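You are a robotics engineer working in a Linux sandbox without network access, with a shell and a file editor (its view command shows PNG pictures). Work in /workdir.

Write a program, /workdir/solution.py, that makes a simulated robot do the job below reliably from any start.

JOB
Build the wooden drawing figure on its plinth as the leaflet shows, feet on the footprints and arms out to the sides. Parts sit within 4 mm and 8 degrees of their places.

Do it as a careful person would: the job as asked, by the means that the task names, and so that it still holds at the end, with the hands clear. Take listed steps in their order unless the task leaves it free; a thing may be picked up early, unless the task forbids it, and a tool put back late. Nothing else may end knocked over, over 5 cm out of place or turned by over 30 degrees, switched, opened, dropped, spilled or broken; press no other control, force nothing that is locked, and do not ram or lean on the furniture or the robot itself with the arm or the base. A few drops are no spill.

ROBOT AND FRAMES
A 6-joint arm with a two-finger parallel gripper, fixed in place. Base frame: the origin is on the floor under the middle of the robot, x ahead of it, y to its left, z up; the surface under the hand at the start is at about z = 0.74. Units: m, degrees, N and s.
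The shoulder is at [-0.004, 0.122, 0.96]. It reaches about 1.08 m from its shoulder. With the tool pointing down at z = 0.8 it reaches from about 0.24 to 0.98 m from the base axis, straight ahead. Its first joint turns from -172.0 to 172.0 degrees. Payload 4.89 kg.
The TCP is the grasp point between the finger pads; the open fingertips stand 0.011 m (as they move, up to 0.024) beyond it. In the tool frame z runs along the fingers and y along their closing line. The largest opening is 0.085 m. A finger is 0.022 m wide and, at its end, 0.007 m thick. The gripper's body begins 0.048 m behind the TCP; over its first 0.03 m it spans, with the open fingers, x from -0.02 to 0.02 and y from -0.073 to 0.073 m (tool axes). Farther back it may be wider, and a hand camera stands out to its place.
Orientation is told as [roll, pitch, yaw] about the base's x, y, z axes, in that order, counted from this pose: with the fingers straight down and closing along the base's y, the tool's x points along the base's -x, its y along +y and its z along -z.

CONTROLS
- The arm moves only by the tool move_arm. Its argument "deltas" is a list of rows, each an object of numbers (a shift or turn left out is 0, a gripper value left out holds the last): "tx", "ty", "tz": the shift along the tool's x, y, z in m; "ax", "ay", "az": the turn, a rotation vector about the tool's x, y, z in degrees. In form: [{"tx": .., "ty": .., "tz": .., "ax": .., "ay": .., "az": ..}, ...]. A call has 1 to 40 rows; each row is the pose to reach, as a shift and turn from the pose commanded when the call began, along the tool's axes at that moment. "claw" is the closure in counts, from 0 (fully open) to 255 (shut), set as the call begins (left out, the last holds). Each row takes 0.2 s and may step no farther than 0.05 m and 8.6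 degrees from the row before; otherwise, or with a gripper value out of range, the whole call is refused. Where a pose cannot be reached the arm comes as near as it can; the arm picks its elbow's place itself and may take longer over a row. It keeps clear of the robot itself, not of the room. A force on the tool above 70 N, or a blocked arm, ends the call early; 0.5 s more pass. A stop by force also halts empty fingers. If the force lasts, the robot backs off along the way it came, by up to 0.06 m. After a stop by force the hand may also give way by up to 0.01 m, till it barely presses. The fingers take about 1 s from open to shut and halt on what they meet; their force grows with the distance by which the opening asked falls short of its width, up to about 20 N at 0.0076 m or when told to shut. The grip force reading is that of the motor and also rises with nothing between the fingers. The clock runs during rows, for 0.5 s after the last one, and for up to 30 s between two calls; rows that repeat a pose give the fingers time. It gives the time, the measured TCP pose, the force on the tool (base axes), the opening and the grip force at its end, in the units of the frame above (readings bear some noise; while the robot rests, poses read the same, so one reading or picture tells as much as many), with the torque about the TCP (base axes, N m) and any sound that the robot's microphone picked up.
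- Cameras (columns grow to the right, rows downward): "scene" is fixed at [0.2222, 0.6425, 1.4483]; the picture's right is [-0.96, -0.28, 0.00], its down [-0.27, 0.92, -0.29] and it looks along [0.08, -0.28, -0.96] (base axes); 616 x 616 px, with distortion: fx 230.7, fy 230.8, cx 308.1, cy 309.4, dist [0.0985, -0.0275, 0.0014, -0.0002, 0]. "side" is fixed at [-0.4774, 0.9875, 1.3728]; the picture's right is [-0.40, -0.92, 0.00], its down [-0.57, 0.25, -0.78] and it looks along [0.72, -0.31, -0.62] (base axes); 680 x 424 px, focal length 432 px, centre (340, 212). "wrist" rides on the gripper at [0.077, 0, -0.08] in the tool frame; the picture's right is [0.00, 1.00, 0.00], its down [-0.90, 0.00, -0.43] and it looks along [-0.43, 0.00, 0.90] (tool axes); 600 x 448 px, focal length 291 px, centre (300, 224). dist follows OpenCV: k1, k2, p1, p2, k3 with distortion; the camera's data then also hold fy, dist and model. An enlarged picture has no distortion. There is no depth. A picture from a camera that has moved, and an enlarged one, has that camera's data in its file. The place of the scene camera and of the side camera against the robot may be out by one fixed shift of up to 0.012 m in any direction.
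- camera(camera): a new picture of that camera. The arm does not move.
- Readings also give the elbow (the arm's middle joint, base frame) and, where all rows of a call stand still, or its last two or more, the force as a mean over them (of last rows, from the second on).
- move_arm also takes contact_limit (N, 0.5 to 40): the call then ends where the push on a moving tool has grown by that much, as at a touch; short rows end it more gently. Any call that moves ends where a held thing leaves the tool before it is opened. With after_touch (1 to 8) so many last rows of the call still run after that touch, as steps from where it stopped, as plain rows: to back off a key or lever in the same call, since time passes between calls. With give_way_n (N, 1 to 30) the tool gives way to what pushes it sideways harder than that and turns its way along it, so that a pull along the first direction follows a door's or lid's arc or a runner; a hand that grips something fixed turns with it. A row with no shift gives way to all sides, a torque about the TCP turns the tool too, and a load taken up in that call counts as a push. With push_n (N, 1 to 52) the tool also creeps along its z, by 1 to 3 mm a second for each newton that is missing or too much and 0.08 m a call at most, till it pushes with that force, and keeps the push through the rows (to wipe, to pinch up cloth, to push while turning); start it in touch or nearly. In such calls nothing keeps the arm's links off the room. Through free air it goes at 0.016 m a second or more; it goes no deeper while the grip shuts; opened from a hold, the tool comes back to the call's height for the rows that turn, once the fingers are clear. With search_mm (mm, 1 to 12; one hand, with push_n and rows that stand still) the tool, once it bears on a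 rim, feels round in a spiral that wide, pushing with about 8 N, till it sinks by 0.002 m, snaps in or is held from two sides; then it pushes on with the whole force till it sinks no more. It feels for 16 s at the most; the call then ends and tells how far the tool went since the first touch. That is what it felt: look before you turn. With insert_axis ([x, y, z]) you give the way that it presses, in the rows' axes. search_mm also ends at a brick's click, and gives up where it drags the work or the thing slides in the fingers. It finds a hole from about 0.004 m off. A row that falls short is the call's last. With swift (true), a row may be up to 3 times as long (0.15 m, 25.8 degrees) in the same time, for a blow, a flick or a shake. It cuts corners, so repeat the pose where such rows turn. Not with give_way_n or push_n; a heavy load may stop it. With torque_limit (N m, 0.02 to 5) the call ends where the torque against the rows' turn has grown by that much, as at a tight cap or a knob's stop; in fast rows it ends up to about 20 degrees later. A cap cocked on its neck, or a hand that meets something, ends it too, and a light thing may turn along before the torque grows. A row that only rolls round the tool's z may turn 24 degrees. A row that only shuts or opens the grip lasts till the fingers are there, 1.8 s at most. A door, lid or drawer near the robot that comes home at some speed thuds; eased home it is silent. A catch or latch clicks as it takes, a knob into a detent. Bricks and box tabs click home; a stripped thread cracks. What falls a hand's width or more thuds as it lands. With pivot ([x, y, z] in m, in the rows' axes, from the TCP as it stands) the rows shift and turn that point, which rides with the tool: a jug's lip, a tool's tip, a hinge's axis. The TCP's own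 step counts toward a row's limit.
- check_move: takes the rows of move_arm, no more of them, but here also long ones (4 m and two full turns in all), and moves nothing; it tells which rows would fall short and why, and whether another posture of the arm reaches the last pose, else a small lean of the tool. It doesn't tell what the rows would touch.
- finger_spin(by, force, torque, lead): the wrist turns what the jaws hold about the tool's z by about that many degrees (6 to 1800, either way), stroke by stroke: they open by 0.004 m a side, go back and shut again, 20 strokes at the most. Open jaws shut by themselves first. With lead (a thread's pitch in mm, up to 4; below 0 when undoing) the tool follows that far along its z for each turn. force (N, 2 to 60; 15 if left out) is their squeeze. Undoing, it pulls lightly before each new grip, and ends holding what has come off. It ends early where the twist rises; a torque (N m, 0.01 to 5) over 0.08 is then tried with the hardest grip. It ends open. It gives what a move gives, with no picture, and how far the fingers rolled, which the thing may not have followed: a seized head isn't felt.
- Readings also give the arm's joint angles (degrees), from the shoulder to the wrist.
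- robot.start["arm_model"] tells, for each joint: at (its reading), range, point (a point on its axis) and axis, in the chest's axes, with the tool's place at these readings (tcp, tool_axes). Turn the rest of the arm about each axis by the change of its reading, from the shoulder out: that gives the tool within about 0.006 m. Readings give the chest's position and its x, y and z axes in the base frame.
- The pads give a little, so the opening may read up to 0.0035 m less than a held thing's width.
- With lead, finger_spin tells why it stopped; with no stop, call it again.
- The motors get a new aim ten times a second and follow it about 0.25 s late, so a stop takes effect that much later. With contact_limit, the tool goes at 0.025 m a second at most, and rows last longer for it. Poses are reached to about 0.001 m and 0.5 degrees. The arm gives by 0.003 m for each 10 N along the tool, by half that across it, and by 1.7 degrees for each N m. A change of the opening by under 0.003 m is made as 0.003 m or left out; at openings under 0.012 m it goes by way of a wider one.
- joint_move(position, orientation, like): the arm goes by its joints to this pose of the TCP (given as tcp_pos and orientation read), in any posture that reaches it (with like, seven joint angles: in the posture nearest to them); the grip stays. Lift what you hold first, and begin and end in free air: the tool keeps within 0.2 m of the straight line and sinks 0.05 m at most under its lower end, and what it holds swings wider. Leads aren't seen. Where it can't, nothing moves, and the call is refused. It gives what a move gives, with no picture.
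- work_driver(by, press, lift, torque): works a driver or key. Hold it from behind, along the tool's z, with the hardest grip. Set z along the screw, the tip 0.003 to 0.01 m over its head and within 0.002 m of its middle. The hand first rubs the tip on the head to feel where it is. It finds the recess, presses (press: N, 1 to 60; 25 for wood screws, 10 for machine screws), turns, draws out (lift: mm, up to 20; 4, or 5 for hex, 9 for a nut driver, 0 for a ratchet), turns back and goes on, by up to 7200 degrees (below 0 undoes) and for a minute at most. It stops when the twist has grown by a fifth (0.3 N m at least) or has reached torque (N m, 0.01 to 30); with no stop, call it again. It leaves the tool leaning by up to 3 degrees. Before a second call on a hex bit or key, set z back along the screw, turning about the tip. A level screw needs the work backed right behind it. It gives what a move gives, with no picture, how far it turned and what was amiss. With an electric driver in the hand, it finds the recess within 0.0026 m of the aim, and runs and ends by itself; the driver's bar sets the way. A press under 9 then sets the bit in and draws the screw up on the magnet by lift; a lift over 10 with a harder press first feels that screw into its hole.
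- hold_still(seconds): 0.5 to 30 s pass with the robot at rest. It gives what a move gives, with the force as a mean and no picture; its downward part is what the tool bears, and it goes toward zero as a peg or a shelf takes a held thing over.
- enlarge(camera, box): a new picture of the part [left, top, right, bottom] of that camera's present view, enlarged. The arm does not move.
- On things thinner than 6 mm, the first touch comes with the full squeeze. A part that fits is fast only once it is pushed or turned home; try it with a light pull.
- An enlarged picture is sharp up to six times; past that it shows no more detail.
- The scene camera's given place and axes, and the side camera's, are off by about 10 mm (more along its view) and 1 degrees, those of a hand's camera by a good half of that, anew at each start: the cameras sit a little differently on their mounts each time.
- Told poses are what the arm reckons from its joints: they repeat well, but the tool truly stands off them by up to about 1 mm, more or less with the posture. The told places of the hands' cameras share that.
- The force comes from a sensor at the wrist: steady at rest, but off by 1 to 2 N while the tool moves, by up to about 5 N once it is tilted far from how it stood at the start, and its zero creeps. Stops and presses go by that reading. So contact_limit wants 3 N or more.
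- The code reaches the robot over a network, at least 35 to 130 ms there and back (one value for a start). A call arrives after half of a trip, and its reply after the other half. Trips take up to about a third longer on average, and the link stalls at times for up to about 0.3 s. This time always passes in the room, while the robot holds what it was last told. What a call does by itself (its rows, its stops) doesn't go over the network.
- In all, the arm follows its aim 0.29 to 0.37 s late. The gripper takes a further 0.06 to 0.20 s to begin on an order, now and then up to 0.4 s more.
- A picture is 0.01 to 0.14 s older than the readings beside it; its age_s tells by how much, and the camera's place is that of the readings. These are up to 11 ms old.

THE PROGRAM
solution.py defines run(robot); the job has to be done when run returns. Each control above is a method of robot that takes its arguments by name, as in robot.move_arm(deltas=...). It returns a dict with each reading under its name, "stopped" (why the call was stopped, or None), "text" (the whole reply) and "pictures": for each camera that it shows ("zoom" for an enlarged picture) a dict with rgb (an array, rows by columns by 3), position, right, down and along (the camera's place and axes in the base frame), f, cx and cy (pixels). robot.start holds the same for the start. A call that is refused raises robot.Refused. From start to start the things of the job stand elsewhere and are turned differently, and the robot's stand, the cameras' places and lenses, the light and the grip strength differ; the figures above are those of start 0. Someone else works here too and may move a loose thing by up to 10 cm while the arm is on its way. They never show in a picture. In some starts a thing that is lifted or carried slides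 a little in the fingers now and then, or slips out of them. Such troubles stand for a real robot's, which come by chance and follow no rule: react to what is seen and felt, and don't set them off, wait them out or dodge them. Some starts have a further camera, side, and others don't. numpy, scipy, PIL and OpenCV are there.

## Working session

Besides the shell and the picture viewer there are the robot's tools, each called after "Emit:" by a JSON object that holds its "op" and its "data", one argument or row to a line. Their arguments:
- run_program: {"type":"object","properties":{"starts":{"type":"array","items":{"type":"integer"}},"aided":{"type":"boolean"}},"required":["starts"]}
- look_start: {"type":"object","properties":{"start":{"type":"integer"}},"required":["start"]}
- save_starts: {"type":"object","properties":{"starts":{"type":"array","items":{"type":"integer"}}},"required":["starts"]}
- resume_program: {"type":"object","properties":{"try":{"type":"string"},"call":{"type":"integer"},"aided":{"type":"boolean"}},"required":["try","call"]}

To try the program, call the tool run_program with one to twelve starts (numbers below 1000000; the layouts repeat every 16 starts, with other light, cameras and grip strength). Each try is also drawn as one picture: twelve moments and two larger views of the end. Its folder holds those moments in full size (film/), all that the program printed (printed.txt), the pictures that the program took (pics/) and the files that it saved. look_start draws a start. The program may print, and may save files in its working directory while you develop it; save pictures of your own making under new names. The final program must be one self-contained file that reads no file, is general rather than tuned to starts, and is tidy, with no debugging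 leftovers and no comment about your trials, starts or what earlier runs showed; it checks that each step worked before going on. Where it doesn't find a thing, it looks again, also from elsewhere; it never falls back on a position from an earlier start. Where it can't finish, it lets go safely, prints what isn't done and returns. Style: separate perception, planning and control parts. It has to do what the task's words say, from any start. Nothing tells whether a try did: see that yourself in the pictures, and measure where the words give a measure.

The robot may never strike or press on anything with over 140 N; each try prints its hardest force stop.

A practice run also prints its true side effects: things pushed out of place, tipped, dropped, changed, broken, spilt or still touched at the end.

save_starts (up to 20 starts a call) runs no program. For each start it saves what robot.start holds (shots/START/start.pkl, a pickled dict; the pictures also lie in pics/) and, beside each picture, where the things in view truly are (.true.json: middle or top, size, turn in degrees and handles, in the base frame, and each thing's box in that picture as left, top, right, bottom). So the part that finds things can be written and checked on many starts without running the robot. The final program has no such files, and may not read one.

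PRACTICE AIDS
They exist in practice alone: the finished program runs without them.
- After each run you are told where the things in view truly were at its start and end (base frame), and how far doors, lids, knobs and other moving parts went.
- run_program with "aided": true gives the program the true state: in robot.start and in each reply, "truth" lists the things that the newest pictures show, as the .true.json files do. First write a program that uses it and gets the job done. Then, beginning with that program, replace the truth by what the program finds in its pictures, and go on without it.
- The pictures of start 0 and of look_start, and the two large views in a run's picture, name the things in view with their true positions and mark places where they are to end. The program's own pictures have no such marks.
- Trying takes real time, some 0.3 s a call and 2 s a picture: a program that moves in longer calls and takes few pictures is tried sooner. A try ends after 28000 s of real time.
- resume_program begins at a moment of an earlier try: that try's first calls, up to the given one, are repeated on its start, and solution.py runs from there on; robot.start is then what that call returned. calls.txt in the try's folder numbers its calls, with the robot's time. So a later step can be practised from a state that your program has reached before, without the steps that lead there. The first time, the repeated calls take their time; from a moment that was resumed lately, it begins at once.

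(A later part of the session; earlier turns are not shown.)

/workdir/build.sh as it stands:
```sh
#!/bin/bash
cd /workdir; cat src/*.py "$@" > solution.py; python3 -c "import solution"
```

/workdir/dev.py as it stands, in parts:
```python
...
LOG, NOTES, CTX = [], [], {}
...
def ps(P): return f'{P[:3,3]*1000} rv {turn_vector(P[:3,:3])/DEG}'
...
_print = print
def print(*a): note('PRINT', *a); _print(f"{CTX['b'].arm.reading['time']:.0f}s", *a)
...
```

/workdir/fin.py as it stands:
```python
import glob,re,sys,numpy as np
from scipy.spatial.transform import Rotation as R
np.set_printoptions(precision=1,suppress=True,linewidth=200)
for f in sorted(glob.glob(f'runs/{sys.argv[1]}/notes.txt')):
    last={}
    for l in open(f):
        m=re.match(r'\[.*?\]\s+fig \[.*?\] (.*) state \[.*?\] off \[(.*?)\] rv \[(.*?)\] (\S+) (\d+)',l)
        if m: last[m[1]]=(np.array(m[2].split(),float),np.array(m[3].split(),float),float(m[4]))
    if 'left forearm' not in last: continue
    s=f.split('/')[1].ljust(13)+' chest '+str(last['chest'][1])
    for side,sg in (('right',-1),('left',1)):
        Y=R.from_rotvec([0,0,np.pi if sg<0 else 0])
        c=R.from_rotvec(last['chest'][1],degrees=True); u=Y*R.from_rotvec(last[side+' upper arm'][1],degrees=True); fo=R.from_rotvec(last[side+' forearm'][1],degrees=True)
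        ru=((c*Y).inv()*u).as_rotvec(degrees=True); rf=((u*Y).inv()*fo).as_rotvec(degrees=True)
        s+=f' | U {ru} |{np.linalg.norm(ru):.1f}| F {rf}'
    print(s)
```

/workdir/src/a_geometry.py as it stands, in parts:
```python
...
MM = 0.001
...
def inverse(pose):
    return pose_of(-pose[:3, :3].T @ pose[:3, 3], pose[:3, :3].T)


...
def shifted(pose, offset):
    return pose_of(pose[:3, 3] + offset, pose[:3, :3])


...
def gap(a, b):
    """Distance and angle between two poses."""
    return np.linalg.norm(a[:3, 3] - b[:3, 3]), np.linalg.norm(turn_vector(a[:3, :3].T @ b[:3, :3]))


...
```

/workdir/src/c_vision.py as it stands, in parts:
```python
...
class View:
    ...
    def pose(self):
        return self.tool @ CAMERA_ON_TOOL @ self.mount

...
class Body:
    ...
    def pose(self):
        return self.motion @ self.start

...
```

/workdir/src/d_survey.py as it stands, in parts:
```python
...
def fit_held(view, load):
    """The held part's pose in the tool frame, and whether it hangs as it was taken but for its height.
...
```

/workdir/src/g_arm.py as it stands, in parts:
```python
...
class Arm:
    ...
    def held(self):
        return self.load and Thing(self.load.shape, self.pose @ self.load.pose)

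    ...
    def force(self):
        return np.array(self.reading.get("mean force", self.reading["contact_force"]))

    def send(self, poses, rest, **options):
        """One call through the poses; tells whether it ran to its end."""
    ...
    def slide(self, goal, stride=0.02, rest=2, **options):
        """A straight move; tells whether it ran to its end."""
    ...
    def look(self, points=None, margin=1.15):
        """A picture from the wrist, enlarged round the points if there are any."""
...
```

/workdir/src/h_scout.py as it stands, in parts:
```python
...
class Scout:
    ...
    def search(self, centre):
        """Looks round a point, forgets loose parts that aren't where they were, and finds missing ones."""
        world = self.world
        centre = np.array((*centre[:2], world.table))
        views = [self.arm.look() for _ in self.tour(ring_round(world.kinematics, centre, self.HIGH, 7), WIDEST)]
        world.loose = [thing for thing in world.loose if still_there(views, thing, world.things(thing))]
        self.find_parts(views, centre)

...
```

Emit:
{"op": "run_program", "data": {
  "starts": [166,170,172,135,136]
}}

```text
start 166: the program ran to its end; ended at 1170 s after 590 calls; force stops 0; side effects: none; picture: runs/034_start166/film.png
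truly, at the start (base frame, m): wooden foot middle [0.175, 0.869, 0.757], turned 42.0 degrees; wooden foot middle [0.092, 0.672, 0.757], turned 81.0 degrees; wooden shin middle [0.259, 0.63, 0.749], turned 103.0 degrees; wooden shin middle [0.547, 0.561, 0.775], turned 149.0 degrees; wooden thigh middle [0.113, 0.753, 0.779], turned -121.0 degrees; wooden thigh middle [0.43, 0.742, 0.751], turned -47.0 degrees; wooden pelvis middle [0.216, 0.552, 0.767], turned -47.0 degrees; wooden chest middle [0.112, 0.961, 0.779], turned -66.0 degrees; wooden head middle [0.294, 0.502, 0.76], turned 140.0 degrees; wooden upper arm middle [0.221, 0.912, 0.753], turned 160.0 degrees; wooden upper arm middle [0.366, 0.438, 0.753], turned -165.0 degrees; wooden forearm middle [0.411, 0.603, 0.787], turned -35.0 degrees; wooden forearm middle [0.489, 0.622, 0.787], turned -35.0 degrees; peg board middle [0.407, 0.642, 0.751], turned -35.0 degrees; figure plinth middle [0.237, 0.746, 0.755], turned -45.0 degrees
truly, at the end (base frame, m): wooden foot middle [0.225, 0.755, 0.777], turned -46.0 degrees; wooden foot middle [0.246, 0.734, 0.777], turned -46.0 degrees; wooden shin middle [0.253, 0.741, 0.818], turned 126.0 degrees; wooden shin middle [0.232, 0.762, 0.818], turned -77.0 degrees; wooden thigh middle [0.232, 0.762, 0.882], turned -31.0 degrees; wooden thigh middle [0.253, 0.741, 0.882], turned 12.0 degrees; wooden pelvis middle [0.243, 0.751, 0.938], turned 135.0 degrees; wooden chest middle [0.243, 0.751, 0.993], turned 136.0 degrees; wooden head middle [0.243, 0.751, 1.042], turned 0.0 degrees; wooden upper arm middle [0.287, 0.709, 1.002], turned -43.0 degrees; wooden upper arm middle [0.199, 0.794, 1.002], turned 135.0 degrees; wooden forearm middle [0.31, 0.688,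 1.036], turned 134.0 degrees; wooden forearm middle [0.177, 0.816, 1.036], turned -45.0 degrees
806s Trouble: the upper arm slipped out of the fingers.
1018s The right forearm has slid in the fingers.
1170s The figure is built.

start 170: the program ran to its end; ended at 869 s after 447 calls; force stops 0; side effects: none; picture: runs/034_start170/film.png
truly, at the start (base frame, m): wooden foot middle [0.28, 0.806, 0.757], turned -57.0 degrees; wooden foot middle [0.014, 0.888, 0.757], turned 4.0 degrees; wooden shin middle [0.424, 0.64, 0.775], turned -95.0 degrees; wooden shin middle [0.356, 0.472, 0.775], turned 21.0 degrees; wooden thigh middle [0.083, 0.809, 0.779], turned 137.0 degrees; wooden thigh middle [0.424, 0.455, 0.779], turned 40.0 degrees; wooden pelvis middle [0.14, 0.972, 0.767], turned 88.0 degrees; wooden chest middle [0.215, 0.875, 0.779], turned 58.0 degrees; wooden head middle [0.357, 0.723, 0.76], turned -56.0 degrees; wooden upper arm middle [0.131, 0.553, 0.753], turned -145.0 degrees; wooden upper arm middle [0.1, 0.476, 0.753], turned -39.0 degrees; wooden forearm middle [0.355, 0.55, 0.787], turned -45.0 degrees; wooden forearm middle [0.435, 0.555, 0.787], turned -45.0 degrees; peg board middle [0.358, 0.59, 0.751], turned -45.0 degrees
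truly, at the end (base frame, m): wooden foot middle [0.189, 0.719, 0.777], turned -46.0 degrees; wooden foot middle [0.211, 0.698, 0.777], turned -45.0 degrees; wooden shin middle [0.197, 0.726, 0.818], turned 26.0 degrees; wooden shin middle [0.218, 0.705, 0.818], turned -158.0 degrees; wooden thigh middle [0.197, 0.727, 0.882], turned -102.0 degrees; wooden thigh middle [0.218, 0.705, 0.882], turned 10.0 degrees; wooden pelvis middle [0.208, 0.716, 0.938], turned -45.0 degrees; wooden chest middle [0.208, 0.716, 0.993], turned 136.0 degrees; wooden head middle [0.208, 0.716, 1.042], turned 135.0 degrees; wooden upper arm middle [0.163, 0.759, 1.002], turned 136.0 degrees; wooden upper arm middle [0.252, 0.673, 1.002], turned -46.0 degrees; wooden forearm middle [0.273, 0.651, 1.036], turned -45.0 degrees; wooden forearm middle [0.141, 0.78, 1.036], turned 135.0 degrees
563s The head has slid in the fingers.
869s The figure is built.

start 172: the program ran to its end; ended at 737 s after 412 calls; force stops 0; side effects: none; picture: runs/034_start172/film.png
truly, at the start (base frame, m): wooden foot middle [0.31, 0.936, 0.757], turned 74.0 degrees; wooden foot middle [0.235, 0.971, 0.757], turned 81.0 degrees; wooden shin middle [0.221, 0.679, 0.775], turned 99.0 degrees; wooden shin middle [0.306, 0.75, 0.787], turned 177.0 degrees; wooden thigh middle [0.442, 0.81, 0.779], turned 16.0 degrees; wooden thigh middle [0.526, 0.623, 0.779], turned 137.0 degrees; wooden pelvis middle [-0.002, 0.8, 0.767], turned 64.0 degrees; wooden chest middle [0.021, 0.983, 0.779], turned 112.0 degrees; wooden head middle [0.083, 0.767, 0.76], turned 130.0 degrees; wooden upper arm middle [0.087, 0.848, 0.753], turned 112.0 degrees; wooden upper arm middle [0.298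, 0.554, 0.753], turned 35.0 degrees; wooden forearm middle [0.388, 0.644, 0.787], turned -38.0 degrees; wooden forearm middle [0.467, 0.658, 0.787], turned -38.0 degrees; figure plinth middle [0.237, 0.816, 0.755], turned -45.0 degrees; peg board middle [0.386, 0.683, 0.751], turned -38.0 degrees
truly, at the end (base frame, m): wooden foot middle [0.246, 0.804, 0.777], turned -45.0 degrees; wooden foot middle [0.225, 0.826, 0.777], turned -46.0 degrees; wooden shin middle [0.232, 0.832, 0.818], turned 98.0 degrees; wooden shin middle [0.253, 0.812, 0.818], turned -48.0 degrees; wooden thigh middle [0.253, 0.811, 0.882], turned -179.0 degrees; wooden thigh middle [0.232, 0.832, 0.882], turned 168.0 degrees; wooden pelvis middle [0.242, 0.822, 0.938], turned 134.0 degrees; wooden chest middle [0.242, 0.822, 0.993], turned 135.0 degrees; wooden head middle [0.242, 0.822, 1.042], turned 176.0 degrees; wooden upper arm middle [0.198, 0.865, 1.002], turned 136.0 degrees; wooden upper arm middle [0.286, 0.779, 1.002], turned -44.0 degrees; wooden forearm middle [0.308, 0.757, 1.036], turned -44.0 degrees; wooden forearm middle [0.177, 0.887, 1.036], turned -45.0 degrees
737s The figure is built.

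start 135: the program ran to its end; ended at 738 s after 408 calls; force stops 0; side effects: none; picture: runs/034_start135/film.png
truly, at the start (base frame, m): wooden foot middle [0.097, 0.591, 0.757], turned 54.0 degrees; wooden foot middle [-0.002, 0.761, 0.757], turned -1.0 degrees; wooden shin middle [0.137, 0.791, 0.775], turned 89.0 degrees; wooden shin middle [0.259, 0.536, 0.787], turned 68.0 degrees; wooden thigh middle [0.514, 0.459, 0.779], turned 133.0 degrees; wooden thigh middle [0.441, 0.575, 0.779], turned 135.0 degrees; wooden pelvis middle [0.247, 0.758, 0.767], turned -46.0 degrees; wooden chest middle [-0.017, 0.594, 0.779], turned -38.0 degrees; wooden head middle [0.198, 0.815, 0.76], turned -26.0 degrees; wooden upper arm middle [0.329, 0.678, 0.753], turned -6.0 degrees; wooden upper arm middle [0.424, 0.316, 0.753], turned 51.0 degrees; wooden forearm middle [0.345, 0.46, 0.787], turned -36.0 degrees; wooden forearm middle [0.423, 0.477, 0.787], turned -36.0 degrees; figure plinth middle [0.201, 0.64, 0.755], turned -45.0 degrees; peg board middle [0.342, 0.5, 0.751], turned -36.0 degrees
truly, at the end (base frame, m): wooden foot middle [0.21, 0.628, 0.777], turned -45.0 degrees; wooden foot middle [0.19, 0.649, 0.777], turned -45.0 degrees; wooden shin middle [0.197, 0.656, 0.818], turned 14.0 degrees; wooden shin middle [0.217, 0.635, 0.818], turned 158.0 degrees; wooden thigh middle [0.218, 0.635, 0.882], turned -107.0 degrees; wooden thigh middle [0.197, 0.656, 0.882], turned 60.0 degrees; wooden pelvis middle [0.208, 0.645, 0.938], turned -46.0 degrees; wooden chest middle [0.208, 0.645, 0.993], turned 135.0 degrees; wooden head middle [0.208, 0.646, 1.042], turned -117.0 degrees; wooden upper arm middle [0.251, 0.602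, 1.002], turned -45.0 degrees; wooden upper arm middle [0.164, 0.689, 1.002], turned 135.0 degrees; wooden forearm middle [0.143, 0.71, 1.036], turned 134.0 degrees; wooden forearm middle [0.273, 0.58, 1.036], turned -46.0 degrees; peg board middle [0.342, 0.5, 0.751], turned -36.0 degrees; figure plinth middle [0.201, 0.64, 0.755], turned -45.0 degrees
738s The figure is built.

start 136: the program ran to its end; ended at 1000 s after 540 calls; force stops 0; side effects: none; picture: runs/034_start136/film.png
truly, at the start (base frame, m): wooden foot middle [0.613, 0.681, 0.757], turned 5.0 degrees; wooden foot middle [0.788, 0.486, 0.757], turned 164.0 degrees; wooden shin middle [0.748, 0.344, 0.775], turned -89.0 degrees; wooden shin middle [0.478, 0.49, 0.775], turned -129.0 degrees; wooden thigh middle [0.77, 0.248, 0.779], turned -141.0 degrees; wooden thigh middle [0.652, 0.083, 0.779], turned 38.0 degrees; wooden pelvis middle [0.536, 0.351, 0.767], turned 63.0 degrees; wooden chest middle [0.398, 0.623, 0.779], turned -166.0 degrees; wooden head middle [0.679, 0.255, 0.772], turned 130.0 degrees; wooden upper arm middle [0.464, 0.423, 0.753], turned 15.0 degrees; wooden upper arm middle [0.591, 0.606, 0.753], turned 41.0 degrees; wooden forearm middle [0.635, 0.199, 0.787], turned -92.0 degrees; wooden forearm middle [0.693, 0.143, 0.787], turned -92.0 degrees; peg board middle [0.666, 0.224, 0.751], turned -92.0 degrees; figure plinth middle [0.645, 0.46, 0.755], turned -90.0 degrees
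truly, at the end (base frame, m): wooden foot middle [0.643, 0.475, 0.777], turned -91.0 degrees; wooden foot middle [0.643, 0.445, 0.777], turned -90.0 degrees; wooden shin middle [0.653, 0.475, 0.818], turned 45.0 degrees; wooden shin middle [0.653, 0.445, 0.818], turned -19.0 degrees; wooden thigh middle [0.653, 0.445, 0.882], turned 9.0 degrees; wooden thigh middle [0.653, 0.475, 0.882], turned 98.0 degrees; wooden pelvis middle [0.653, 0.46, 0.938], turned 91.0 degrees; wooden chest middle [0.653, 0.46, 0.993], turned -90.0 degrees; wooden head middle [0.653, 0.46, 1.042], turned -33.0 degrees; wooden upper arm middle [0.653, 0.522, 1.002], turned 91.0 degrees; wooden upper arm middle [0.653, 0.398, 1.002], turned -90.0 degrees; wooden forearm middle [0.653, 0.369, 1.036], turned -90.0 degrees; wooden forearm middle [0.653, 0.552, 1.036], turned -90.0 degrees
214s Trouble: the shin slipped out of the fingers.
686s The right upper arm has slid in the fingers.
699s Trouble: the upper arm slipped out of the fingers.
1000s The figure is built.
```

```bash
cd /workdir && python3 fin.py '034*'; grep -h "STOP\|RSS\|OTHERWISE\|SHORT" runs/034*/notes.txt | cut -c1-200
```

```text
034_start135  chest [-0.1 -0.3 -0.2] | U [-0.5  5.6 -0.1] |5.6| F [-0.1 -0.7 -1.9] | U [0.3 6.6 0.5] |6.6| F [-0.4  0.1  0.9]
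034_start136  chest [ 0.3 -0.1  0. ] | U [ 0.8  6.7 -0.2] |6.8| F [ 0.9  0.4 -1.9] | U [-0.1  5.7 -0. ] |5.7| F [0.2 0.5 2.9]
034_start166  chest [ 0.  -0.1  0.6] | U [-2.7  6.8 -2. ] |7.6| F [-2.   0.3 -0.8] | U [1.  6.3 2.1] |6.7| F [0.1 0.1 1. ]
034_start170  chest [ 0.1 -0.1  1.2] | U [-0.1  6.2 -0.6] |6.3| F [-0.1 -0.1 -2.7] | U [ 0.7  5.8 -1.9] |6.2| F [-0.5  0.6  4.2]
034_start172  chest [ 0.3 -0.2 -0.2] | U [-0.3  5.2  1.1] |5.3| F [-0.4 -1.2 -2.7] | U [-1.4  6.9  1.3] |7.1| F [ 1.6 -0.2  4. ]
[738|185] RSS 465 cpu 108
[214|83]   STOP stopped in row 8: the held thing left the tool; the commande [] 0.0 [528.3 484.2 884.8] [ 0.   0.  -0.1]
[359|114]   STOP stopped in row 9: the force on the tool changed by as much a [] 0.0177 [524.9 207.  780.3] [-0.3 -1.9  1.2]
[599|161] OTHERWISE [159, 160] head [0. 0. 1.]
[699|177]   STOP stopped in row 18: the held thing left the tool; the command ['heard: thud'] 0.0 [541.5 331.2 871.9] [ 0.4 -0.1 -0.1]
[1000|237] RSS 465 cpu 141
[152|66]   STOP stopped in row 12: the force on the tool changed by as much  [] 0.0326 [ 42.9 842.6 789.7] [ 0.4 -0.3  0.4]
[188|71]   STOP stopped in row 13: the force on the tool changed by as much  [] 0.0694 [ 23.8 745.2 761. ] [0.1 0.1 1.3]
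[227|78]   STOP stopped in row 10: the force on the tool changed by as much  [] 0.0419 [226.3 754.6 793.3] [ 0.6 -1.1  0.9]
[374|106]   STOP stopped in row 12: the force on the tool changed by as much  [] 0.0179 [122.9 627.5 779.6] [ 1.3  1.2 -0.3]
[505|129]   STOP stopped in row 11: the force on the tool changed by as much  [] 0.0227 [106.9 628.2 766. ] [ 0.3 -0.1  0.7]
[542|134]   STOP stopped in row 11: the force on the tool changed by as much  [] 0.0208 [102.3 658.9 808.5] [1.2 0.5 0.4]
[806|183]   STOP stopped in row 29: the held thing left the tool; the command ['heard: thud'] 0.0 [ 115.   736.9 1002.6] [ 1.2 -0.6  0.2]
[1040|225]   STOP stopped in row 5: the force on the tool changed by as much a [] 0.0083 [ 63.4 803.1 811.4] [ 1.5 -0.1  1. ]
[1170|246] RSS 465 cpu 166
[147|59]   STOP stopped in row 10: the force on the tool changed by as much  [] 0.0324 [ 31.5 691.2 768.4] [-1.2  0.8  0.5]
[577|139]   STOP stopped in row 7: the force on the tool changed by as much a [] 0.0279 [ 11.7 737.8 779.8] [-0.37  0.14  1.48]
[869|191] RSS 461 cpu 120
[737|188] RSS 467 cpu 107
```

View /workdir/runs/034_start136/film.png

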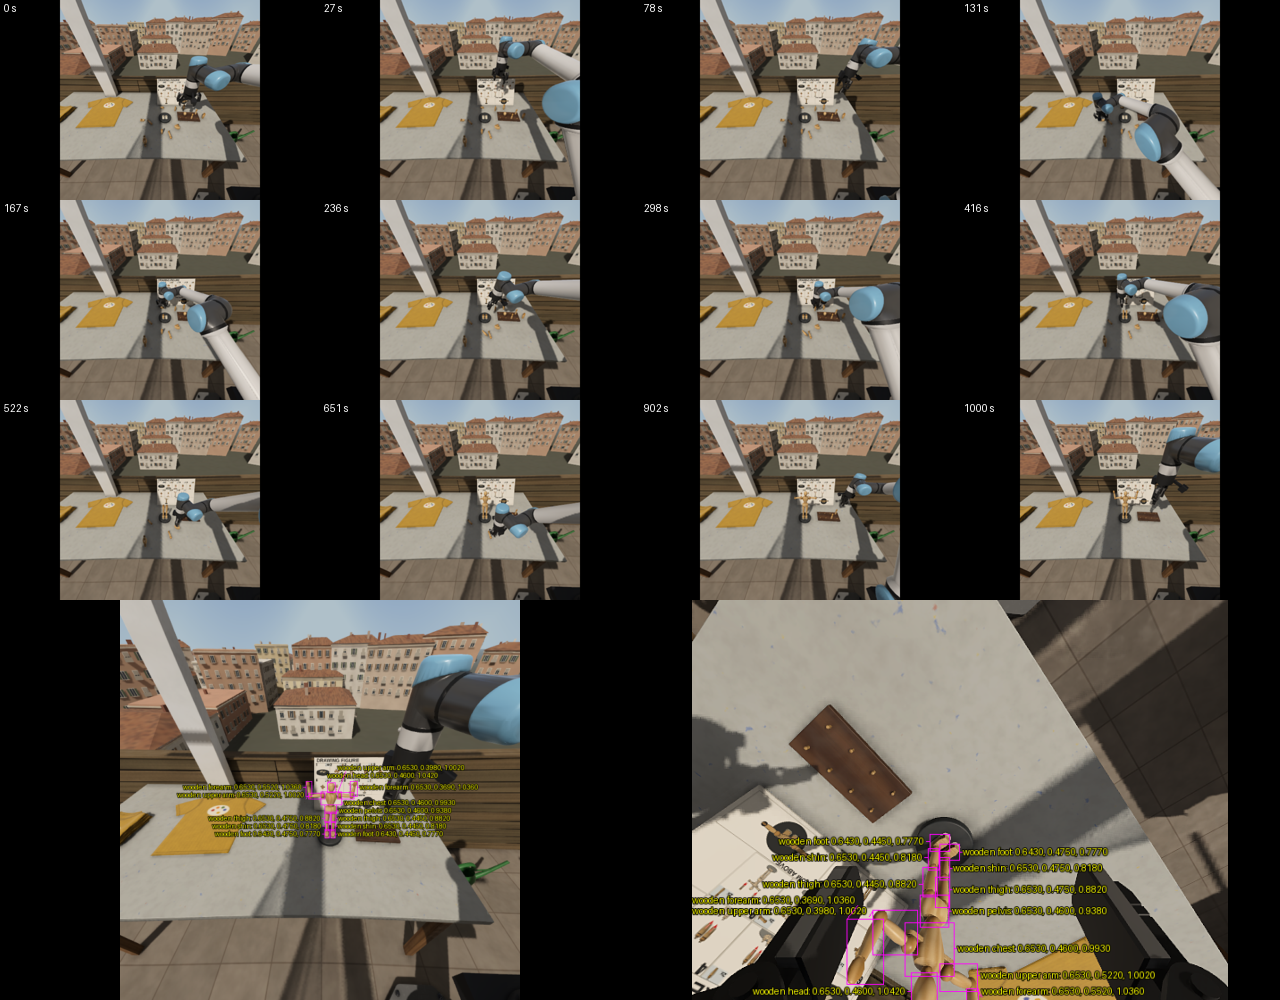

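Emit:
{"op": "run_program", "data": {
  "starts": [137,139,141,142,143]
}}

```text
start 137: the program ran to its end; ended at 1208 s after 640 calls; force stops 0; side effects: none; picture: runs/035_start137/film.png
truly, at the start (base frame, m): wooden foot middle [0.134, 0.927, 0.757], turned -108.0 degrees; wooden foot middle [0.07, 0.813, 0.757], turned 119.0 degrees; wooden shin middle [0.188, 0.624, 0.775], turned 57.0 degrees; wooden shin middle [0.237, 0.842, 0.775], turned -76.0 degrees; wooden thigh middle [0.344, 0.48, 0.779], turned 169.0 degrees; wooden thigh middle [0.172, 0.542, 0.779], turned 1.0 degrees; wooden pelvis middle [0.044, 0.674, 0.767], turned -108.0 degrees; wooden chest middle [-0.031, 0.875, 0.779], turned 15.0 degrees; wooden head middle [0.104, 0.641, 0.76], turned -12.0 degrees; wooden upper arm middle [0.423, 0.675, 0.753], turned -80.0 degrees; wooden upper arm middle [0.129, 0.481, 0.753], turned -134.0 degrees; wooden forearm middle [0.329, 0.582, 0.787], turned -45.0 degrees; wooden forearm middle [0.409, 0.587, 0.787], turned -45.0 degrees
truly, at the end (base frame, m): wooden foot middle [0.175, 0.733, 0.777], turned -45.0 degrees; wooden foot middle [0.154, 0.755, 0.777], turned -45.0 degrees; wooden shin middle [0.162, 0.762, 0.818], turned 87.0 degrees; wooden shin middle [0.182, 0.74, 0.818], turned 10.0 degrees; wooden thigh middle [0.161, 0.762, 0.882], turned 170.0 degrees; wooden thigh middle [0.182, 0.74, 0.882], turned 1.0 degrees; wooden pelvis middle [0.171, 0.751, 0.938], turned -47.0 degrees; wooden chest middle [0.171, 0.752, 0.993], turned 135.0 degrees; wooden head middle [0.172, 0.752, 1.042], turned -118.0 degrees; wooden upper arm middle [0.215, 0.708, 1.002], turned -45.0 degrees; wooden upper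 arm middle [0.128, 0.795, 1.002], turned 135.0 degrees; wooden forearm middle [0.106, 0.817, 1.036], turned 134.0 degrees; wooden forearm middle [0.236, 0.687, 1.036], turned 135.0 degrees
231s Trouble: the left foot did not go onto its peg.
406s Trouble: the shin slipped out of the fingers.
583s Trouble: the thigh slipped out of the fingers.
1003s The left upper arm has slid in the fingers.
1208s The figure is built.

start 139: the program ran to its end; ended at 768 s after 413 calls; force stops 0; side effects: none; picture: runs/035_start139/film.png
truly, at the start (base frame, m): wooden foot middle [0.111, 0.561, 0.757], turned -144.0 degrees; wooden foot middle [-0.088, 0.901, 0.757], turned 135.0 degrees; wooden shin middle [0.263, 0.409, 0.775], turned 1.0 degrees; wooden shin middle [0.292, 0.752, 0.775], turned 7.0 degrees; wooden thigh middle [0.312, 0.439, 0.779], turned -117.0 degrees; wooden thigh middle [0.244, 0.459, 0.779], turned -174.0 degrees; wooden pelvis middle [0.088, 0.852, 0.767], turned 106.0 degrees; wooden chest middle [-0.058, 0.708, 0.779], turned 84.0 degrees; wooden head middle [0.456, 0.572, 0.76], turned 125.0 degrees; wooden upper arm middle [0.006, 0.664, 0.753], turned 33.0 degrees; wooden upper arm middle [0.187, 0.55, 0.753], turned -145.0 degrees; wooden forearm middle [0.309, 0.542, 0.787], turned -47.0 degrees; wooden forearm middle [0.389, 0.545, 0.787], turned -47.0 degrees; peg board middle [0.313, 0.582, 0.751], turned -47.0 degrees
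truly, at the end (base frame, m): wooden foot middle [0.119, 0.72, 0.777], turned -46.0 degrees; wooden foot middle [0.14, 0.698, 0.777], turned -45.0 degrees; wooden shin middle [0.147, 0.706, 0.818], turned 60.0 degrees; wooden shin middle [0.126, 0.727, 0.818], turned -54.0 degrees; wooden thigh middle [0.147, 0.706, 0.882], turned 110.0 degrees; wooden thigh middle [0.126, 0.727, 0.882], turned 6.0 degrees; wooden pelvis middle [0.136, 0.716, 0.938], turned -45.0 degrees; wooden chest middle [0.136, 0.716, 0.993], turned 135.0 degrees; wooden head middle [0.136, 0.717, 1.042], turned 20.0 degrees; wooden upper arm middle [0.18, 0.673, 1.002], turned -45.0 degrees; wooden upper arm middle [0.093, 0.76, 1.002], turned 134.0 degrees; wooden forearm middle [0.201, 0.651, 1.036], turned 136.0 degrees; wooden forearm middle [0.072, 0.782, 1.036], turned 135.0 degrees
768s The figure is built.

start 141: the program ran to its end; ended at 954 s after 512 calls; force stops 0; side effects: none; picture: runs/035_start141/film.png
truly, at the start (base frame, m): wooden foot middle [0.049, 0.926, 0.757], turned 109.0 degrees; wooden foot middle [0.054, 0.802, 0.757], turned -94.0 degrees; wooden shin middle [0.417, 0.53, 0.775], turned -51.0 degrees; wooden shin middle [0.214, 0.589, 0.775], turned -155.0 degrees; wooden thigh middle [0.136, 0.891, 0.779], turned -137.0 degrees; wooden thigh middle [0.459, 0.569, 0.779], turned 110.0 degrees; wooden pelvis middle [0.29, 0.885, 0.767], turned -152.0 degrees; wooden chest middle [0.095, 0.697, 0.779], turned -33.0 degrees; wooden head middle [0.016, 0.745, 0.76], turned 36.0 degrees; wooden upper arm middle [0.213, 0.942, 0.753], turned 122.0 degrees; wooden upper arm middle [0.292, 0.523, 0.753], turned -35.0 degrees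; wooden forearm middle [0.382, 0.65, 0.787], turned -37.0 degrees; wooden forearm middle [0.46, 0.667, 0.787], turned -37.0 degrees
truly, at the end (base frame, m): wooden foot middle [0.189, 0.791, 0.777], turned -45.0 degrees; wooden foot middle [0.21, 0.769, 0.777], turned -45.0 degrees; wooden shin middle [0.217, 0.776, 0.818], turned -95.0 degrees; wooden shin middle [0.196, 0.798, 0.818], turned -122.0 degrees; wooden thigh middle [0.217, 0.776, 0.882], turned -32.0 degrees; wooden thigh middle [0.196, 0.798, 0.882], turned -9.0 degrees; wooden pelvis middle [0.207, 0.787, 0.938], turned -47.0 degrees; wooden chest middle [0.207, 0.788, 0.993], turned 136.0 degrees; wooden head middle [0.207, 0.788, 1.042], turned 142.0 degrees; wooden upper arm middle [0.25, 0.744, 1.002], turned -45.0 degrees; wooden upper arm middle [0.163, 0.831, 1.002], turned 136.0 degrees; wooden forearm middle [0.272, 0.723, 1.036], turned -45.0 degrees; wooden forearm middle [0.141, 0.852, 1.036], turned -44.0 degrees
166s Trouble: the foot is not where it was.
760s The left upper arm has slid in the fingers.
954s The figure is built.

start 142: the program ran to its end; ended at 786 s after 421 calls; force stops 0; side effects: none; picture: runs/035_start142/film.png
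truly, at the start (base frame, m): wooden foot middle [0.179, 0.417, 0.757], turned -6.0 degrees; wooden foot middle [0.285, 0.71, 0.757], turned 3.0 degrees; wooden shin middle [0.519, 0.428, 0.775], turned 159.0 degrees; wooden shin middle [0.327, 0.329, 0.775], turned 139.0 degrees; wooden thigh middle [0.191, 0.783, 0.779], turned -174.0 degrees; wooden thigh middle [0.502, 0.551, 0.779], turned -113.0 degrees; wooden pelvis middle [0.053, 0.726, 0.767], turned 55.0 degrees; wooden chest middle [-0.072, 0.764, 0.779], turned -145.0 degrees; wooden head middle [0.154, 0.856, 0.76], turned -143.0 degrees; wooden upper arm middle [0.062, 0.589, 0.753], turned -105.0 degrees; wooden upper arm middle [0.336, 0.645, 0.753], turned 140.0 degrees; wooden forearm middle [0.354, 0.45, 0.787], turned -43.0 degrees; wooden forearm middle [0.434, 0.457, 0.787], turned -43.0 degrees; figure plinth middle [0.201, 0.64, 0.755], turned -45.0 degrees; peg board middle [0.356, 0.489, 0.751], turned -43.0 degrees; leaflet middle [0.51, 0.786, 0.873], turned -49.0 degrees
truly, at the end (base frame, m): wooden foot middle [0.189, 0.649, 0.777], turned -46.0 degrees; wooden foot middle [0.21, 0.627, 0.777], turned -45.0 degrees; wooden shin middle [0.197, 0.655, 0.818], turned -6.0 degrees; wooden shin middle [0.217, 0.634, 0.818], turned 153.0 degrees; wooden thigh middle [0.197, 0.656, 0.882], turned 156.0 degrees; wooden thigh middle [0.217, 0.634, 0.882], turned 126.0 degrees; wooden pelvis middle [0.207, 0.644, 0.938], turned 134.0 degrees; wooden chest middle [0.207, 0.644, 0.993], turned 135.0 degrees; wooden head middle [0.207, 0.644, 1.042], turned -2.0 degrees; wooden upper arm middle [0.164, 0.688, 1.002], turned 135.0 degrees; wooden upper arm middle [0.251, 0.6, 1.002],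 turned -45.0 degrees; wooden forearm middle [0.272, 0.579, 1.036], turned -46.0 degrees; wooden forearm middle [0.143, 0.71, 1.036], turned 135.0 degrees; figure plinth middle [0.201, 0.64, 0.755], turned -45.0 degrees; peg board middle [0.356, 0.489, 0.751], turned -43.0 degrees
786s The figure is built.

start 143: the program ran to its end; ended at 1047 s after 562 calls; force stops 0; side effects: none; picture: runs/035_start143/film.png
truly, at the start (base frame, m): wooden foot middle [0.442, 0.569, 0.757], turned -58.0 degrees; wooden foot middle [0.421, 0.354, 0.757], turned 148.0 degrees; wooden shin middle [0.694, 0.11, 0.775], turned -178.0 degrees; wooden shin middle [0.537, 0.005, 0.775], turned 83.0 degrees; wooden thigh middle [0.716, 0.29, 0.779], turned 68.0 degrees; wooden thigh middle [0.703, 0.159, 0.779], turned -9.0 degrees; wooden pelvis middle [0.711, 0.41, 0.767], turned 19.0 degrees; wooden chest middle [0.573, 0.492, 0.779], turned -142.0 degrees; wooden head middle [0.614, 0.073, 0.772], turned -78.0 degrees; wooden upper arm middle [0.411, 0.121, 0.753], turned 124.0 degrees; wooden upper arm middle [0.506, 0.153, 0.753], turned -148.0 degrees; wooden forearm middle [0.594, 0.118, 0.787], turned -90.0 degrees; wooden forearm middle [0.654, 0.065, 0.787], turned -90.0 degrees; figure plinth middle [0.595, 0.36, 0.755], turned -90.0 degrees
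truly, at the end (base frame, m): wooden foot middle [0.593, 0.375, 0.777], turned -90.0 degrees; wooden foot middle [0.592, 0.345, 0.777], turned -89.0 degrees; wooden shin middle [0.602, 0.345, 0.818], turned -148.0 degrees; wooden shin middle [0.603, 0.375, 0.818], turned 158.0 degrees; wooden thigh middle [0.602, 0.345, 0.882], turned -67.0 degrees; wooden thigh middle [0.604, 0.375, 0.882], turned -10.0 degrees; wooden pelvis middle [0.603, 0.36, 0.938], turned 87.0 degrees; wooden chest middle [0.603, 0.359, 0.993], turned 90.0 degrees; wooden head middle [0.603, 0.36, 1.042], turned 43.0 degrees; wooden upper arm middle [0.603, 0.298, 1.002], turned -92.0 degrees; wooden upper arm middle [0.603, 0.421, 1.002], turned 90.0 degrees; wooden forearm middle [0.603, 0.451, 1.036], turned -90.0 degrees; wooden forearm middle [0.602, 0.268, 1.036], turned 90.0 degrees; figure plinth middle [0.595, 0.36, 0.755], turned -90.0 degrees; peg board middle [0.624, 0.144, 0.751], turned -90.0 degrees
542s Trouble: the upper arm slipped out of the fingers.
648s The right upper arm has slid in the fingers.
852s Trouble: the forearm slipped out of the fingers.
1046s The figure is built.
```

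```bash
cd /workdir && python3 fin.py '035*'; grep -n "=====\|STOP\|INSERT\|PRINT\|held\|SLID\|locate\|fig" runs/035_start137/notes.txt | sed -n 1,50p | cut -c1-220
```

```text
035_start137  chest [ 0.1 -0.2  0.4] | U [-0.6  5.9 -0.8] |6.0| F [-0.2 -0.3 -2.9] | U [-1.   6.  -0.6] |6.1| F [1.1 0.3 4.3]
035_start139  chest [ 0.2 -0.1 -0.6] | U [-0.5  5.7 -0.5] |5.7| F [-0.3 -0.7 -0.6] | U [0.2 6.4 1. ] |6.5| F [0.2 0.2 2.5]
035_start141  chest [ 0.2 -0.2  0.3] | U [-1.3  5.6 -0.1] |5.8| F [-1.  -0.7 -3.3] | U [-0.5  6.8  0.3] |6.8| F [ 0.5 -0.1  1.5]
035_start142  chest [ 0.2 -0.2 -0.2] | U [ 0.1  5.6 -0.3] |5.6| F [-0.1 -0.3 -3.6] | U [-0.5  6.3  0.8] |6.4| F [1.3 0.3 4.1]
035_start143  chest [-0.1 -0.1 -0.1] | U [-1.6  6.2  0.2] |6.4| F [-1.3 -0.1 -3.1] | U [-0.1  5.8 -1.3] |5.9| F [0.1 0.9 4.9]
18:[100|62] ===== right foot [0.07 0.81 0.75] cost 0.41 lean 0 -> 0 w 0.042100000000000005 to [0.16 0.76 0.76]
19:[135|64]   locate [62, 63] foot [-1.03 -0.7   0.69] [-0.18  0.07 -0.32] 0.9 0.89
20:[139|65]   locate [62, 63, 64] foot [0.03 0.03 0.06] [-0.    0.    0.11] 0.91 0.98
22:[156|67]   fig [65, 66] plinth state [0.01 0.31 0.64] off [0. 0. 0.] rv [0. 0. 0.] 0.92 1422
23:[158|68]   held 67 [-0.25  0.   -0.09] rv [-0.23 -0.09 -0.28] 0.92 148
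24:[162|68]   INSERT err [ 0.1  -0.01  0.92] dF tool [ 0.03 -0.35 -2.67]
26:[170|70]   fig [68, 69] right foot state [-0.02  0.35  1.16] off [-0.26  0.24  1.16] rv [0.09 0.04 0.12] 0.85 402
27:[170|70] ===== left foot [0.14 0.93 0.75] cost 1.87 lean 10 -> 10 w 0.042100000000000005 to [0.18 0.74 0.76]
28:[177|72]   locate [70, 71] foot [1.1  1.49 1.04] [-0.09 -0.06  0.17] 0.94 0.97
29:[181|74]   locate [70, 71, 73] foot [-0.04 -0.02  0.02] [-0. -0. -0.] 0.94 0.98
31:[196|76]   fig [74, 75] plinth state [-0.02 -0.48 -0.2 ] off [0. 0. 0.] rv [0. 0. 0.] 0.82 1266
32:[199|77]   held 76 [0.47 0.15 0.88] rv [-0.14 -0.    0.8 ] 0.79 143
33:[202|77]   INSERT err [ 0.32 -0.27 10.46] dF tool [-0.14 -0.07  0.66]
34:[202|77]   STOP stopped in row 9: the force on the tool changed by as much a [] 0.042 [176.8 731.3 797.6] [-1.   0.6 -1.3]
35:[210|79]   fig [77, 78] plinth state [-0.26 -0.02  0.07] off [0. 0. 0.] rv [0. 0. 0.] 0.81 1273
36:[212|80]   held 79 [-0.08  0.07  0.33] rv [-0.31 -0.23  0.23] 0.9 143
37:[216|80]   INSERT err [ 0.24 -0.15 10.84] dF tool [ 0.75  0.28 -0.06]
38:[216|80]   STOP stopped in row 9: the force on the tool changed by as much a [] 0.042 [176.5 731.4 798.4] [ 0.4 -0.2  0.1]
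39:[223|82]   fig [80, 81] plinth state [-0.05 -0.08 -0.24] off [0. 0. 0.] rv [0. 0. 0.] 0.84 1215
40:[225|83]   held 82 [-0.13  0.01  0.16] rv [-0.1  -0.17 -0.27] 0.9 144
41:[228|83]   INSERT err [ 0.27 -0.31  9.92] dF tool [ 1.55  0.62 -0.26]
42:[228|83]   STOP stopped in row 9: the force on the tool changed by as much a [] 0.042 [176.5 731.1 797.4] [-0.2 -0.6 -0.7]
43:[231|83] PRINT Trouble: the left foot did not go onto its peg.
44:[238|84]   held 83 [-0.08  0.02  0.28] rv [-0.26 -0.1  -0.24] 0.9 144
45:[243|84]   STOP stopped in row 10: the force on the tool changed by as much  [] 0.042 [ -9.5 779.1 769.5] [-0.8  0.2  0.7]
48:[268|89]   fig [86, 87, 88] right foot state [ 0.13 -0.4   0.69] off [-0.01  0.64  0.69] rv [ 0.15  0.04 -0.28] 0.89 516
51:[292|96] ===== left foot [-0.01  0.78  0.75] cost 0.43 lean 0 -> 0 w 0.042100000000000005 to [0.18 0.74 0.76]
52:[304|98]   locate [96, 97] foot [-0.24 -0.26  1.53] [0.07 0.07 0.38] 0.91 0.94
53:[307|99]   locate [96, 97, 98] foot [ 0.03  0.   -0.05] [-0.    0.   -0.13] 0.93 0.99
55:[324|101]   fig [99, 100] plinth state [0.18 0.08 0.18] off [0. 0. 0.] rv [0. 0. 0.] 0.84 1112
56:[326|102]   held 101 [-0.33  1.02 -0.14] rv [ 0.3  -0.16  0.63] 0.9 146
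57:[330|102]   INSERT err [-0.06 -0.14  1.01] dF tool [ 0.32  1.11 -3.56]
59:[338|104]   fig [102, 103] left foot state [-0.27 -0.29  1.25] off [ 0.01 -0.4   1.25] rv [-0.06 -0.19  0.61] 0.83 400
60:[338|104] ===== right shin [0.19 0.62 0.77] cost 0.00 lean 0 -> 0 w 0.0183 to [0.16 0.76 0.78]
61:[350|106]   locate [104, 105] shin [-0.5   0.22  0.58] [ 0.01 -0.01 -0.  ] 0.93 0.93
62:[354|108]   locate [104, 105, 107] shin [ 0.01 -0.05 -0.04] [ 0. -0. -0.] 0.93 0.94
64:[367|110]   fig [108, 109] right foot state [0.02 0.01 0.67] off [-0.07  0.46  0.67] rv [0.14 0.11 0.18] 0.86 411
65:[369|111]   held 110 [0.04 0.22 0.04] rv [ 0.41 -0.01 -0.  ] 0.81 151
66:[373|111]   INSERT err [0.24 0.3  0.26] dF tool [-0.27  0.28 -0.66]
68:[382|113]   fig [111, 112] right shin state [0.18 0.05 0.18] off [0.06 0.56 0.86] rv [-0.02  0.05 -0.  ] 0.99 327
69:[382|113] ===== left shin [0.24 0.84 0.77] cost 0.02 lean 0 -> 0 w 0.0183 to [0.18 0.74 0.78]
70:[388|115]   locate [113, 114] shin [ 0.13 -0.77 -0.11] [ 0.02 -0.13 -0.  ] 0.96 0.98
71:[392|117]   locate [113, 114, 116] shin [-0.03  0.07  0.05] [0. 0. 0.] 0.97 0.99
73:[406|117]   STOP stopped in row 23: the held thing left the tool; the command ['heard: thud'] 0.0 [143.8 602.8 927.7] [-1.4  0.6  0.2]
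74:[406|117] PRINT Trouble: the shin slipped out of the fingers.
76:[427|122]   fig [119, 120, 121] right shin state [-0.07 -0.3  -0.68] off [ 0.22  0.3  -0.  ] rv [-0.12  0.13 -0.  ] 0.93 505
77:[427|122]   fig [119, 120, 121] left shin state [0. 0. 0.] off [-0.07 -0.38  1.25] rv [-0.06 -0.19 -0.  ] 0.09 494
78:[437|125]   fig [122, 123, 124] left foot state [0.06 0.45 0.67] off [-0.26 -0.04  0.67] rv [ 0.05 -0.18  0.3 ] 0.84 537
79:[437|125]   fig [122, 123, 124] right shin state [ 0.01  0.19 -0.62] off [0.1  0.44 0.06] rv [-0.14  0.17 -0.  ] 0.92 517
85:[476|137] ===== stage shin [0.2  0.6  0.75] cost 5.01 lean 30 -> 55 w 0.0183 to [-0.01  0.78  0.74]
```

```bash
cd /workdir && python3 - <<'E'
import glob,re
n=0;bad=0
for f in sorted(glob.glob('runs/02[1-9]*/notes.txt')+glob.glob('runs/03*/notes.txt')):
    if f.split('/')[1][:3] in('024','025','029','030','032','033'): continue
    cur='';prevbad=False
    for l in open(f):
        if '=====' in l: cur=l.split('=====')[1].split('[')[0]+re.search(r'lean \d+ -> \d+',l).group(0); prevbad=False
        if 'INSERT' in l:
            n+=1
            v=[float(x) for x in re.search(r'err \[(.*?)\]',l).group(1).split()]
            if v[2]>3 or prevbad: print(f.split('/')[1],cur,l.strip()[:120]); bad+=v[2]>3
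            prevbad=v[2]>3
print(n,bad)
E
```

```text
021_start118  right foot lean 0 -> 0 [312|96]   INSERT err [0.01 0.2  9.5 ] dF tool [0.11 0.11 0.5 ]
021_start118  right foot lean 0 -> 0 [323|99]   INSERT err [ 0.04 -0.16  1.11] dF tool [ 0.2  -0.53 -1.78]
022_start113  left foot lean 0 -> 0 [192|80]   INSERT err [ 0.36 -0.02 10.55] dF tool [ 0.1   1.11 -0.87]
022_start113  left foot lean 0 -> 0 [204|83]   INSERT err [ 0.15 -0.23  1.61] dF tool [ 0.8   0.95 -3.23]
023_start120  left foot lean 0 -> 0 [198|80]   INSERT err [ 0.14  0.08 10.03] dF tool [0.07 0.58 0.01]
023_start120  left foot lean 0 -> 0 [211|83]   INSERT err [0.12 0.33 0.91] dF tool [-0.47  0.12 -2.35]
026_start125  right foot lean 10 -> 9 [306|104]   INSERT err [-0.02  0.13  9.49] dF tool [-1.07 -0.51 -0.73]
026_start125  right foot lean 10 -> 9 [318|107]   INSERT err [-0.15 -0.35  0.69] dF tool [-1.13  0.2  -1.77]
026_start125  left foot lean 0 -> 0 [403|121]   INSERT err [-0.01  0.49 10.08] dF tool [-0.32  0.18  0.6 ]
026_start125  left foot lean 0 -> 0 [416|124]   INSERT err [-0.06  0.02  1.12] dF tool [ 0.74  1.11 -2.72]
031_start154  left foot lean 0 -> 0 [372|106]   INSERT err [0.09 0.24 9.82] dF tool [-0.32  0.75 -0.52]
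031_start154  left foot lean 0 -> 0 [386|109]   INSERT err [ 0.03 -0.31  0.75] dF tool [-0.06  0.   -1.35]
031_start156  left foot lean 20 -> 19 [200|81]   INSERT err [ 0.16 -0.05 13.17] dF tool [ 0.11 -0.27 -1.25]
034_start166  right foot lean 0 -> 0 [227|78]   INSERT err [0.18 0.11 9.66] dF tool [-0.79 -0.58 -1.1 ]
034_start166  right foot lean 0 -> 0 [239|81]   INSERT err [-0.22 -0.5   0.62] dF tool [-0.52 -0.71 -2.69]
035_start137  left foot lean 10 -> 10 [202|77]   INSERT err [ 0.32 -0.27 10.46] dF tool [-0.14 -0.07  0.66]
035_start137  left foot lean 10 -> 10 [216|80]   INSERT err [ 0.24 -0.15 10.84] dF tool [ 0.75  0.28 -0.06]
035_start137  left foot lean 10 -> 10 [228|83]   INSERT err [ 0.27 -0.31  9.92] dF tool [ 1.55  0.62 -0.26]
035_start141  left foot lean 10 -> 9 [311|106]   INSERT err [ 0.19 -0.1  10.73] dF tool [-0.1   0.88  0.21]
035_start141  left foot lean 10 -> 9 [324|109]   INSERT err [ 0.32  0.14 10.8 ] dF tool [ 0.87 -0.19 -0.45]
035_start141  left foot lean 10 -> 9 [338|112]   INSERT err [ 0.08 -0.21  1.25] dF tool [ 0.9  -0.17 -3.72]
500 13
```

```bash
cd /workdir && python3 - <<'E'
import glob,re
import numpy as np
np.set_printoptions(precision=2,suppress=True)
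R={}
for f in sorted(glob.glob('runs/02[1-9]*/notes.txt')+glob.glob('runs/03*/notes.txt')):
    if f.split('/')[1][:3] in('024','025','029','030','032','033'): continue
    cur='';after=False;held=None
    for l in open(f):
        if '=====' in l: cur=l.split('=====')[1].split('[')[0].strip(); after=False
        if ' held ' in l and 'STOP' not in l: held=[float(x) for x in re.search(r'\d+ \[(.*?)\] rv',l).group(1).split()]
        if 'INSERT' in l:
            v=[float(x) for x in re.search(r'err \[(.*?)\]',l).group(1).split()]
            F=[float(x) for x in re.search(r'tool \[(.*?)\]',l).group(1).split()]
            after=v[2]<3
        if after and ' fig ' in l and cur in l and 'state' in l:
            s=[float(x) for x in re.search(r'state \[(.*?)\]',l).group(1).split()]
            o=[float(x) for x in re.search(r'off \[(.*?)\]',l).group(1).split()]
            R.setdefault(cur,[]).append(o+[v[2]]+F+held); after=False
for k,v in R.items():
    v=np.array(v); print(k,len(v),'off',v[:,:3].mean(0),v[:,:3].std(0),'z',v[:,3].mean().round(2),'F',v[:,4:7].mean(0),v[:,4:7].std(0),'held',v[:,7:].mean(0),v[:,7:].std(0))
E
```

```text
Traceback (most recent call last):
  File "<stdin>", line 10, in <module>
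AttributeError: 'NoneType' object has no attribute 'group'
```

```bash
cd /workdir && cat > e10.py <<'E'
import glob,re
import numpy as np
np.set_printoptions(precision=2,suppress=True,linewidth=200)
R={}
for f in sorted(glob.glob('runs/02[1-9]*/notes.txt')+glob.glob('runs/0[34]*/notes.txt')):
    if f.split('/')[1][:3] in('024','025','029','030','032','033'): continue
    cur='';after=False;held=None
    for l in open(f):
        if '=====' in l: cur=l.split('=====')[1].split('[')[0].strip(); after=False
        m=re.search(r'(held|SLID) \d+ \[(.*?)\] rv',l)
        if m: held=[float(x) for x in m.group(2).split()]
        if 'INSERT' in l:
            v=[float(x) for x in re.search(r'err \[(.*?)\]',l).group(1).split()]
            F=[float(x) for x in re.search(r'tool \[(.*?)\]',l).group(1).split()]
            after=v[2]<3
        if after and ' fig ' in l and cur in l and 'state' in l and held:
            o=[float(x) for x in re.search(r'off \[(.*?)\]',l).group(1).split()]
            R.setdefault(cur,[]).append(o+[v[2]]+F+held); after=False
for k,v in R.items():
    v=np.array(v); print(k,len(v),'off',v[:,:3].mean(0),v[:,:3].std(0),'z',v[:,3].mean().round(2),'F',v[:,4:7].mean(0),v[:,4:7].std(0),'held',v[:,7:].mean(0),v[:,7:].std(0))
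E
python3 e10.py
```

```text
right foot 34 off [-0.16  0.08  1.01] [0.19 0.23 0.3 ] z 0.97 F [-0.35 -0.32 -2.48] [0.44 0.38 0.53] held [-0.07  0.05  0.02] [0.11 0.32 0.14]
left foot 34 off [-0.02 -0.01  1.09] [0.23 0.25 0.26] z 1.06 F [ 0.09  0.38 -2.77] [0.47 0.6  1.08] held [-0.14  0.07 -0.02] [0.13 0.27 0.17]
right shin 34 off [-0.32  0.15  0.82] [0.42 0.52 0.25] z 0.13 F [-0.    0.02 -0.38] [0.31 0.27 0.34] held [0.05 0.08 0.05] [0.13 0.35 0.17]
left shin 34 off [ 0.07 -0.07  0.72] [0.38 0.55 0.33] z 0.04 F [ 0.06  0.11 -0.37] [0.35 0.28 0.44] held [0.05 0.04 0.02] [0.12 0.25 0.47]
right thigh 34 off [-0.3   0.28  1.09] [0.51 0.58 0.33] z 0.32 F [-0.1   0.01 -0.57] [0.25 0.32 0.59] held [ 0.06 -0.03 -0.02] [0.09 0.34 0.51]
left thigh 34 off [ 0.01 -0.03  1.04] [0.42 0.66 0.29] z 0.19 F [ 0.02  0.15 -0.49] [0.29 0.35 0.72] held [0.02 0.06 0.08] [0.1  0.26 0.15]
pelvis 34 off [-0.03  0.14  0.82] [0.58 0.45 0.27] z 0.32 F [-0.1   0.04 -0.86] [0.3  0.32 0.69] held [-0.11 -0.01  0.1 ] [0.15 0.33 0.16]
chest 34 off [0.06 0.36 0.71] [0.59 0.58 0.27] z 0.25 F [ 0.06 -0.08 -0.72] [0.42 0.23 0.59] held [-0.02  0.06  0.35] [0.16 0.32 0.63]
head 34 off [0.06 0.33 0.39] [0.71 0.57 0.55] z 0.18 F [-0.06  0.08 -0.33] [0.34 0.37 0.48] held [0.04 0.08 0.07] [0.17 0.34 0.22]
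right upper arm 33 off [ 1.53 -0.23 -1.13] [1.08 0.68 1.03] z 0.07 F [ 0.03 -0.19 -0.65] [0.33 0.32 0.54] held [ 0.05  0.03 -0.03] [0.11 0.36 0.12]
left upper arm 32 off [-0.32  0.28  0.39] [0.67 0.67 0.42] z 0.07 F [ 0.1   0.16 -0.53] [0.24 0.26 0.37] held [-0.03 -0.04 -0.14] [0.11 0.25 0.17]
right forearm 33 off [-0.96  0.23 -5.84] [0.6  1.03 1.16] z 0.21 F [ 0.16  0.24 -0.05] [0.3  0.37 0.29] held [-0.01  0.02 -0.01] [0.11 0.3  0.16]
left forearm 32 off [ 1.07  0.27 -6.18] [0.61 0.93 0.52] z 0.07 F [-0.13 -0.01 -0.6 ] [0.27 0.27 0.35] held [-0.06  0.03 -0.01] [0.1  0.32 0.12]
```

```bash
cd /workdir && cat > exp12.py <<'E'

# experiment: does a hard push latch a part?
_old_release = Arm.release
class Done(Exception): pass
def _release(arm, grasp):
    w = CTX['b'].world
    if arm.load and any(s.thing and s.shape is arm.load.shape and gap(s.thing.pose, arm.held.pose)[0] < .004 for s in w.steps):
        name = arm.load.shape.name; seat = arm.aim; z0 = arm.pose[2, 3]
        f0 = arm.force
        for d in (4, 7, 10, 13, 15):
            arm.send([shifted(seat, -Z*d*MM)], 4)
            _print(name, 'push', d, arm.force.round(1), round((arm.pose[2, 3]-z0)*1000, 1), [l for l in arm.reading['text'].split('\n') if 'heard' in l], arm.reading['stopped'])
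            if arm.force[2] > 33: break
        load = arm.load
        for d in (0, 2, 4, 6):
            arm.send([shifted(seat, Z*d*MM)], 4)
            _print(name, 'pull', d, arm.force.round(1), round((arm.pose[2, 3]-z0)*1000, 1), [l for l in arm.reading['text'].split('\n') if 'heard' in l], arm.reading['stopped'])
        body, firm = fit_held(arm.look(arm.held.points, 1.3), arm.load)
        _print('held', ps(body.pose @ inverse(arm.load.pose)), firm)
        if name == 'shin': raise Done
        arm.slide(seat, stride=.002, contact_limit=6)
    _old_release(arm, grasp)
Arm.release = _release
_run2 = run
def run(robot):
    try: _run2(robot)
    except Done: pass
E
./build.sh dev.py exp12.py; ls v | head -50
```

```text
a.png
b.png
b0.png
b3.png
held0.pkl
held1.pkl
ims.pkl
leaf.png
scenes0.png
scenes1.png
scenes2.png
scenes3.png
```

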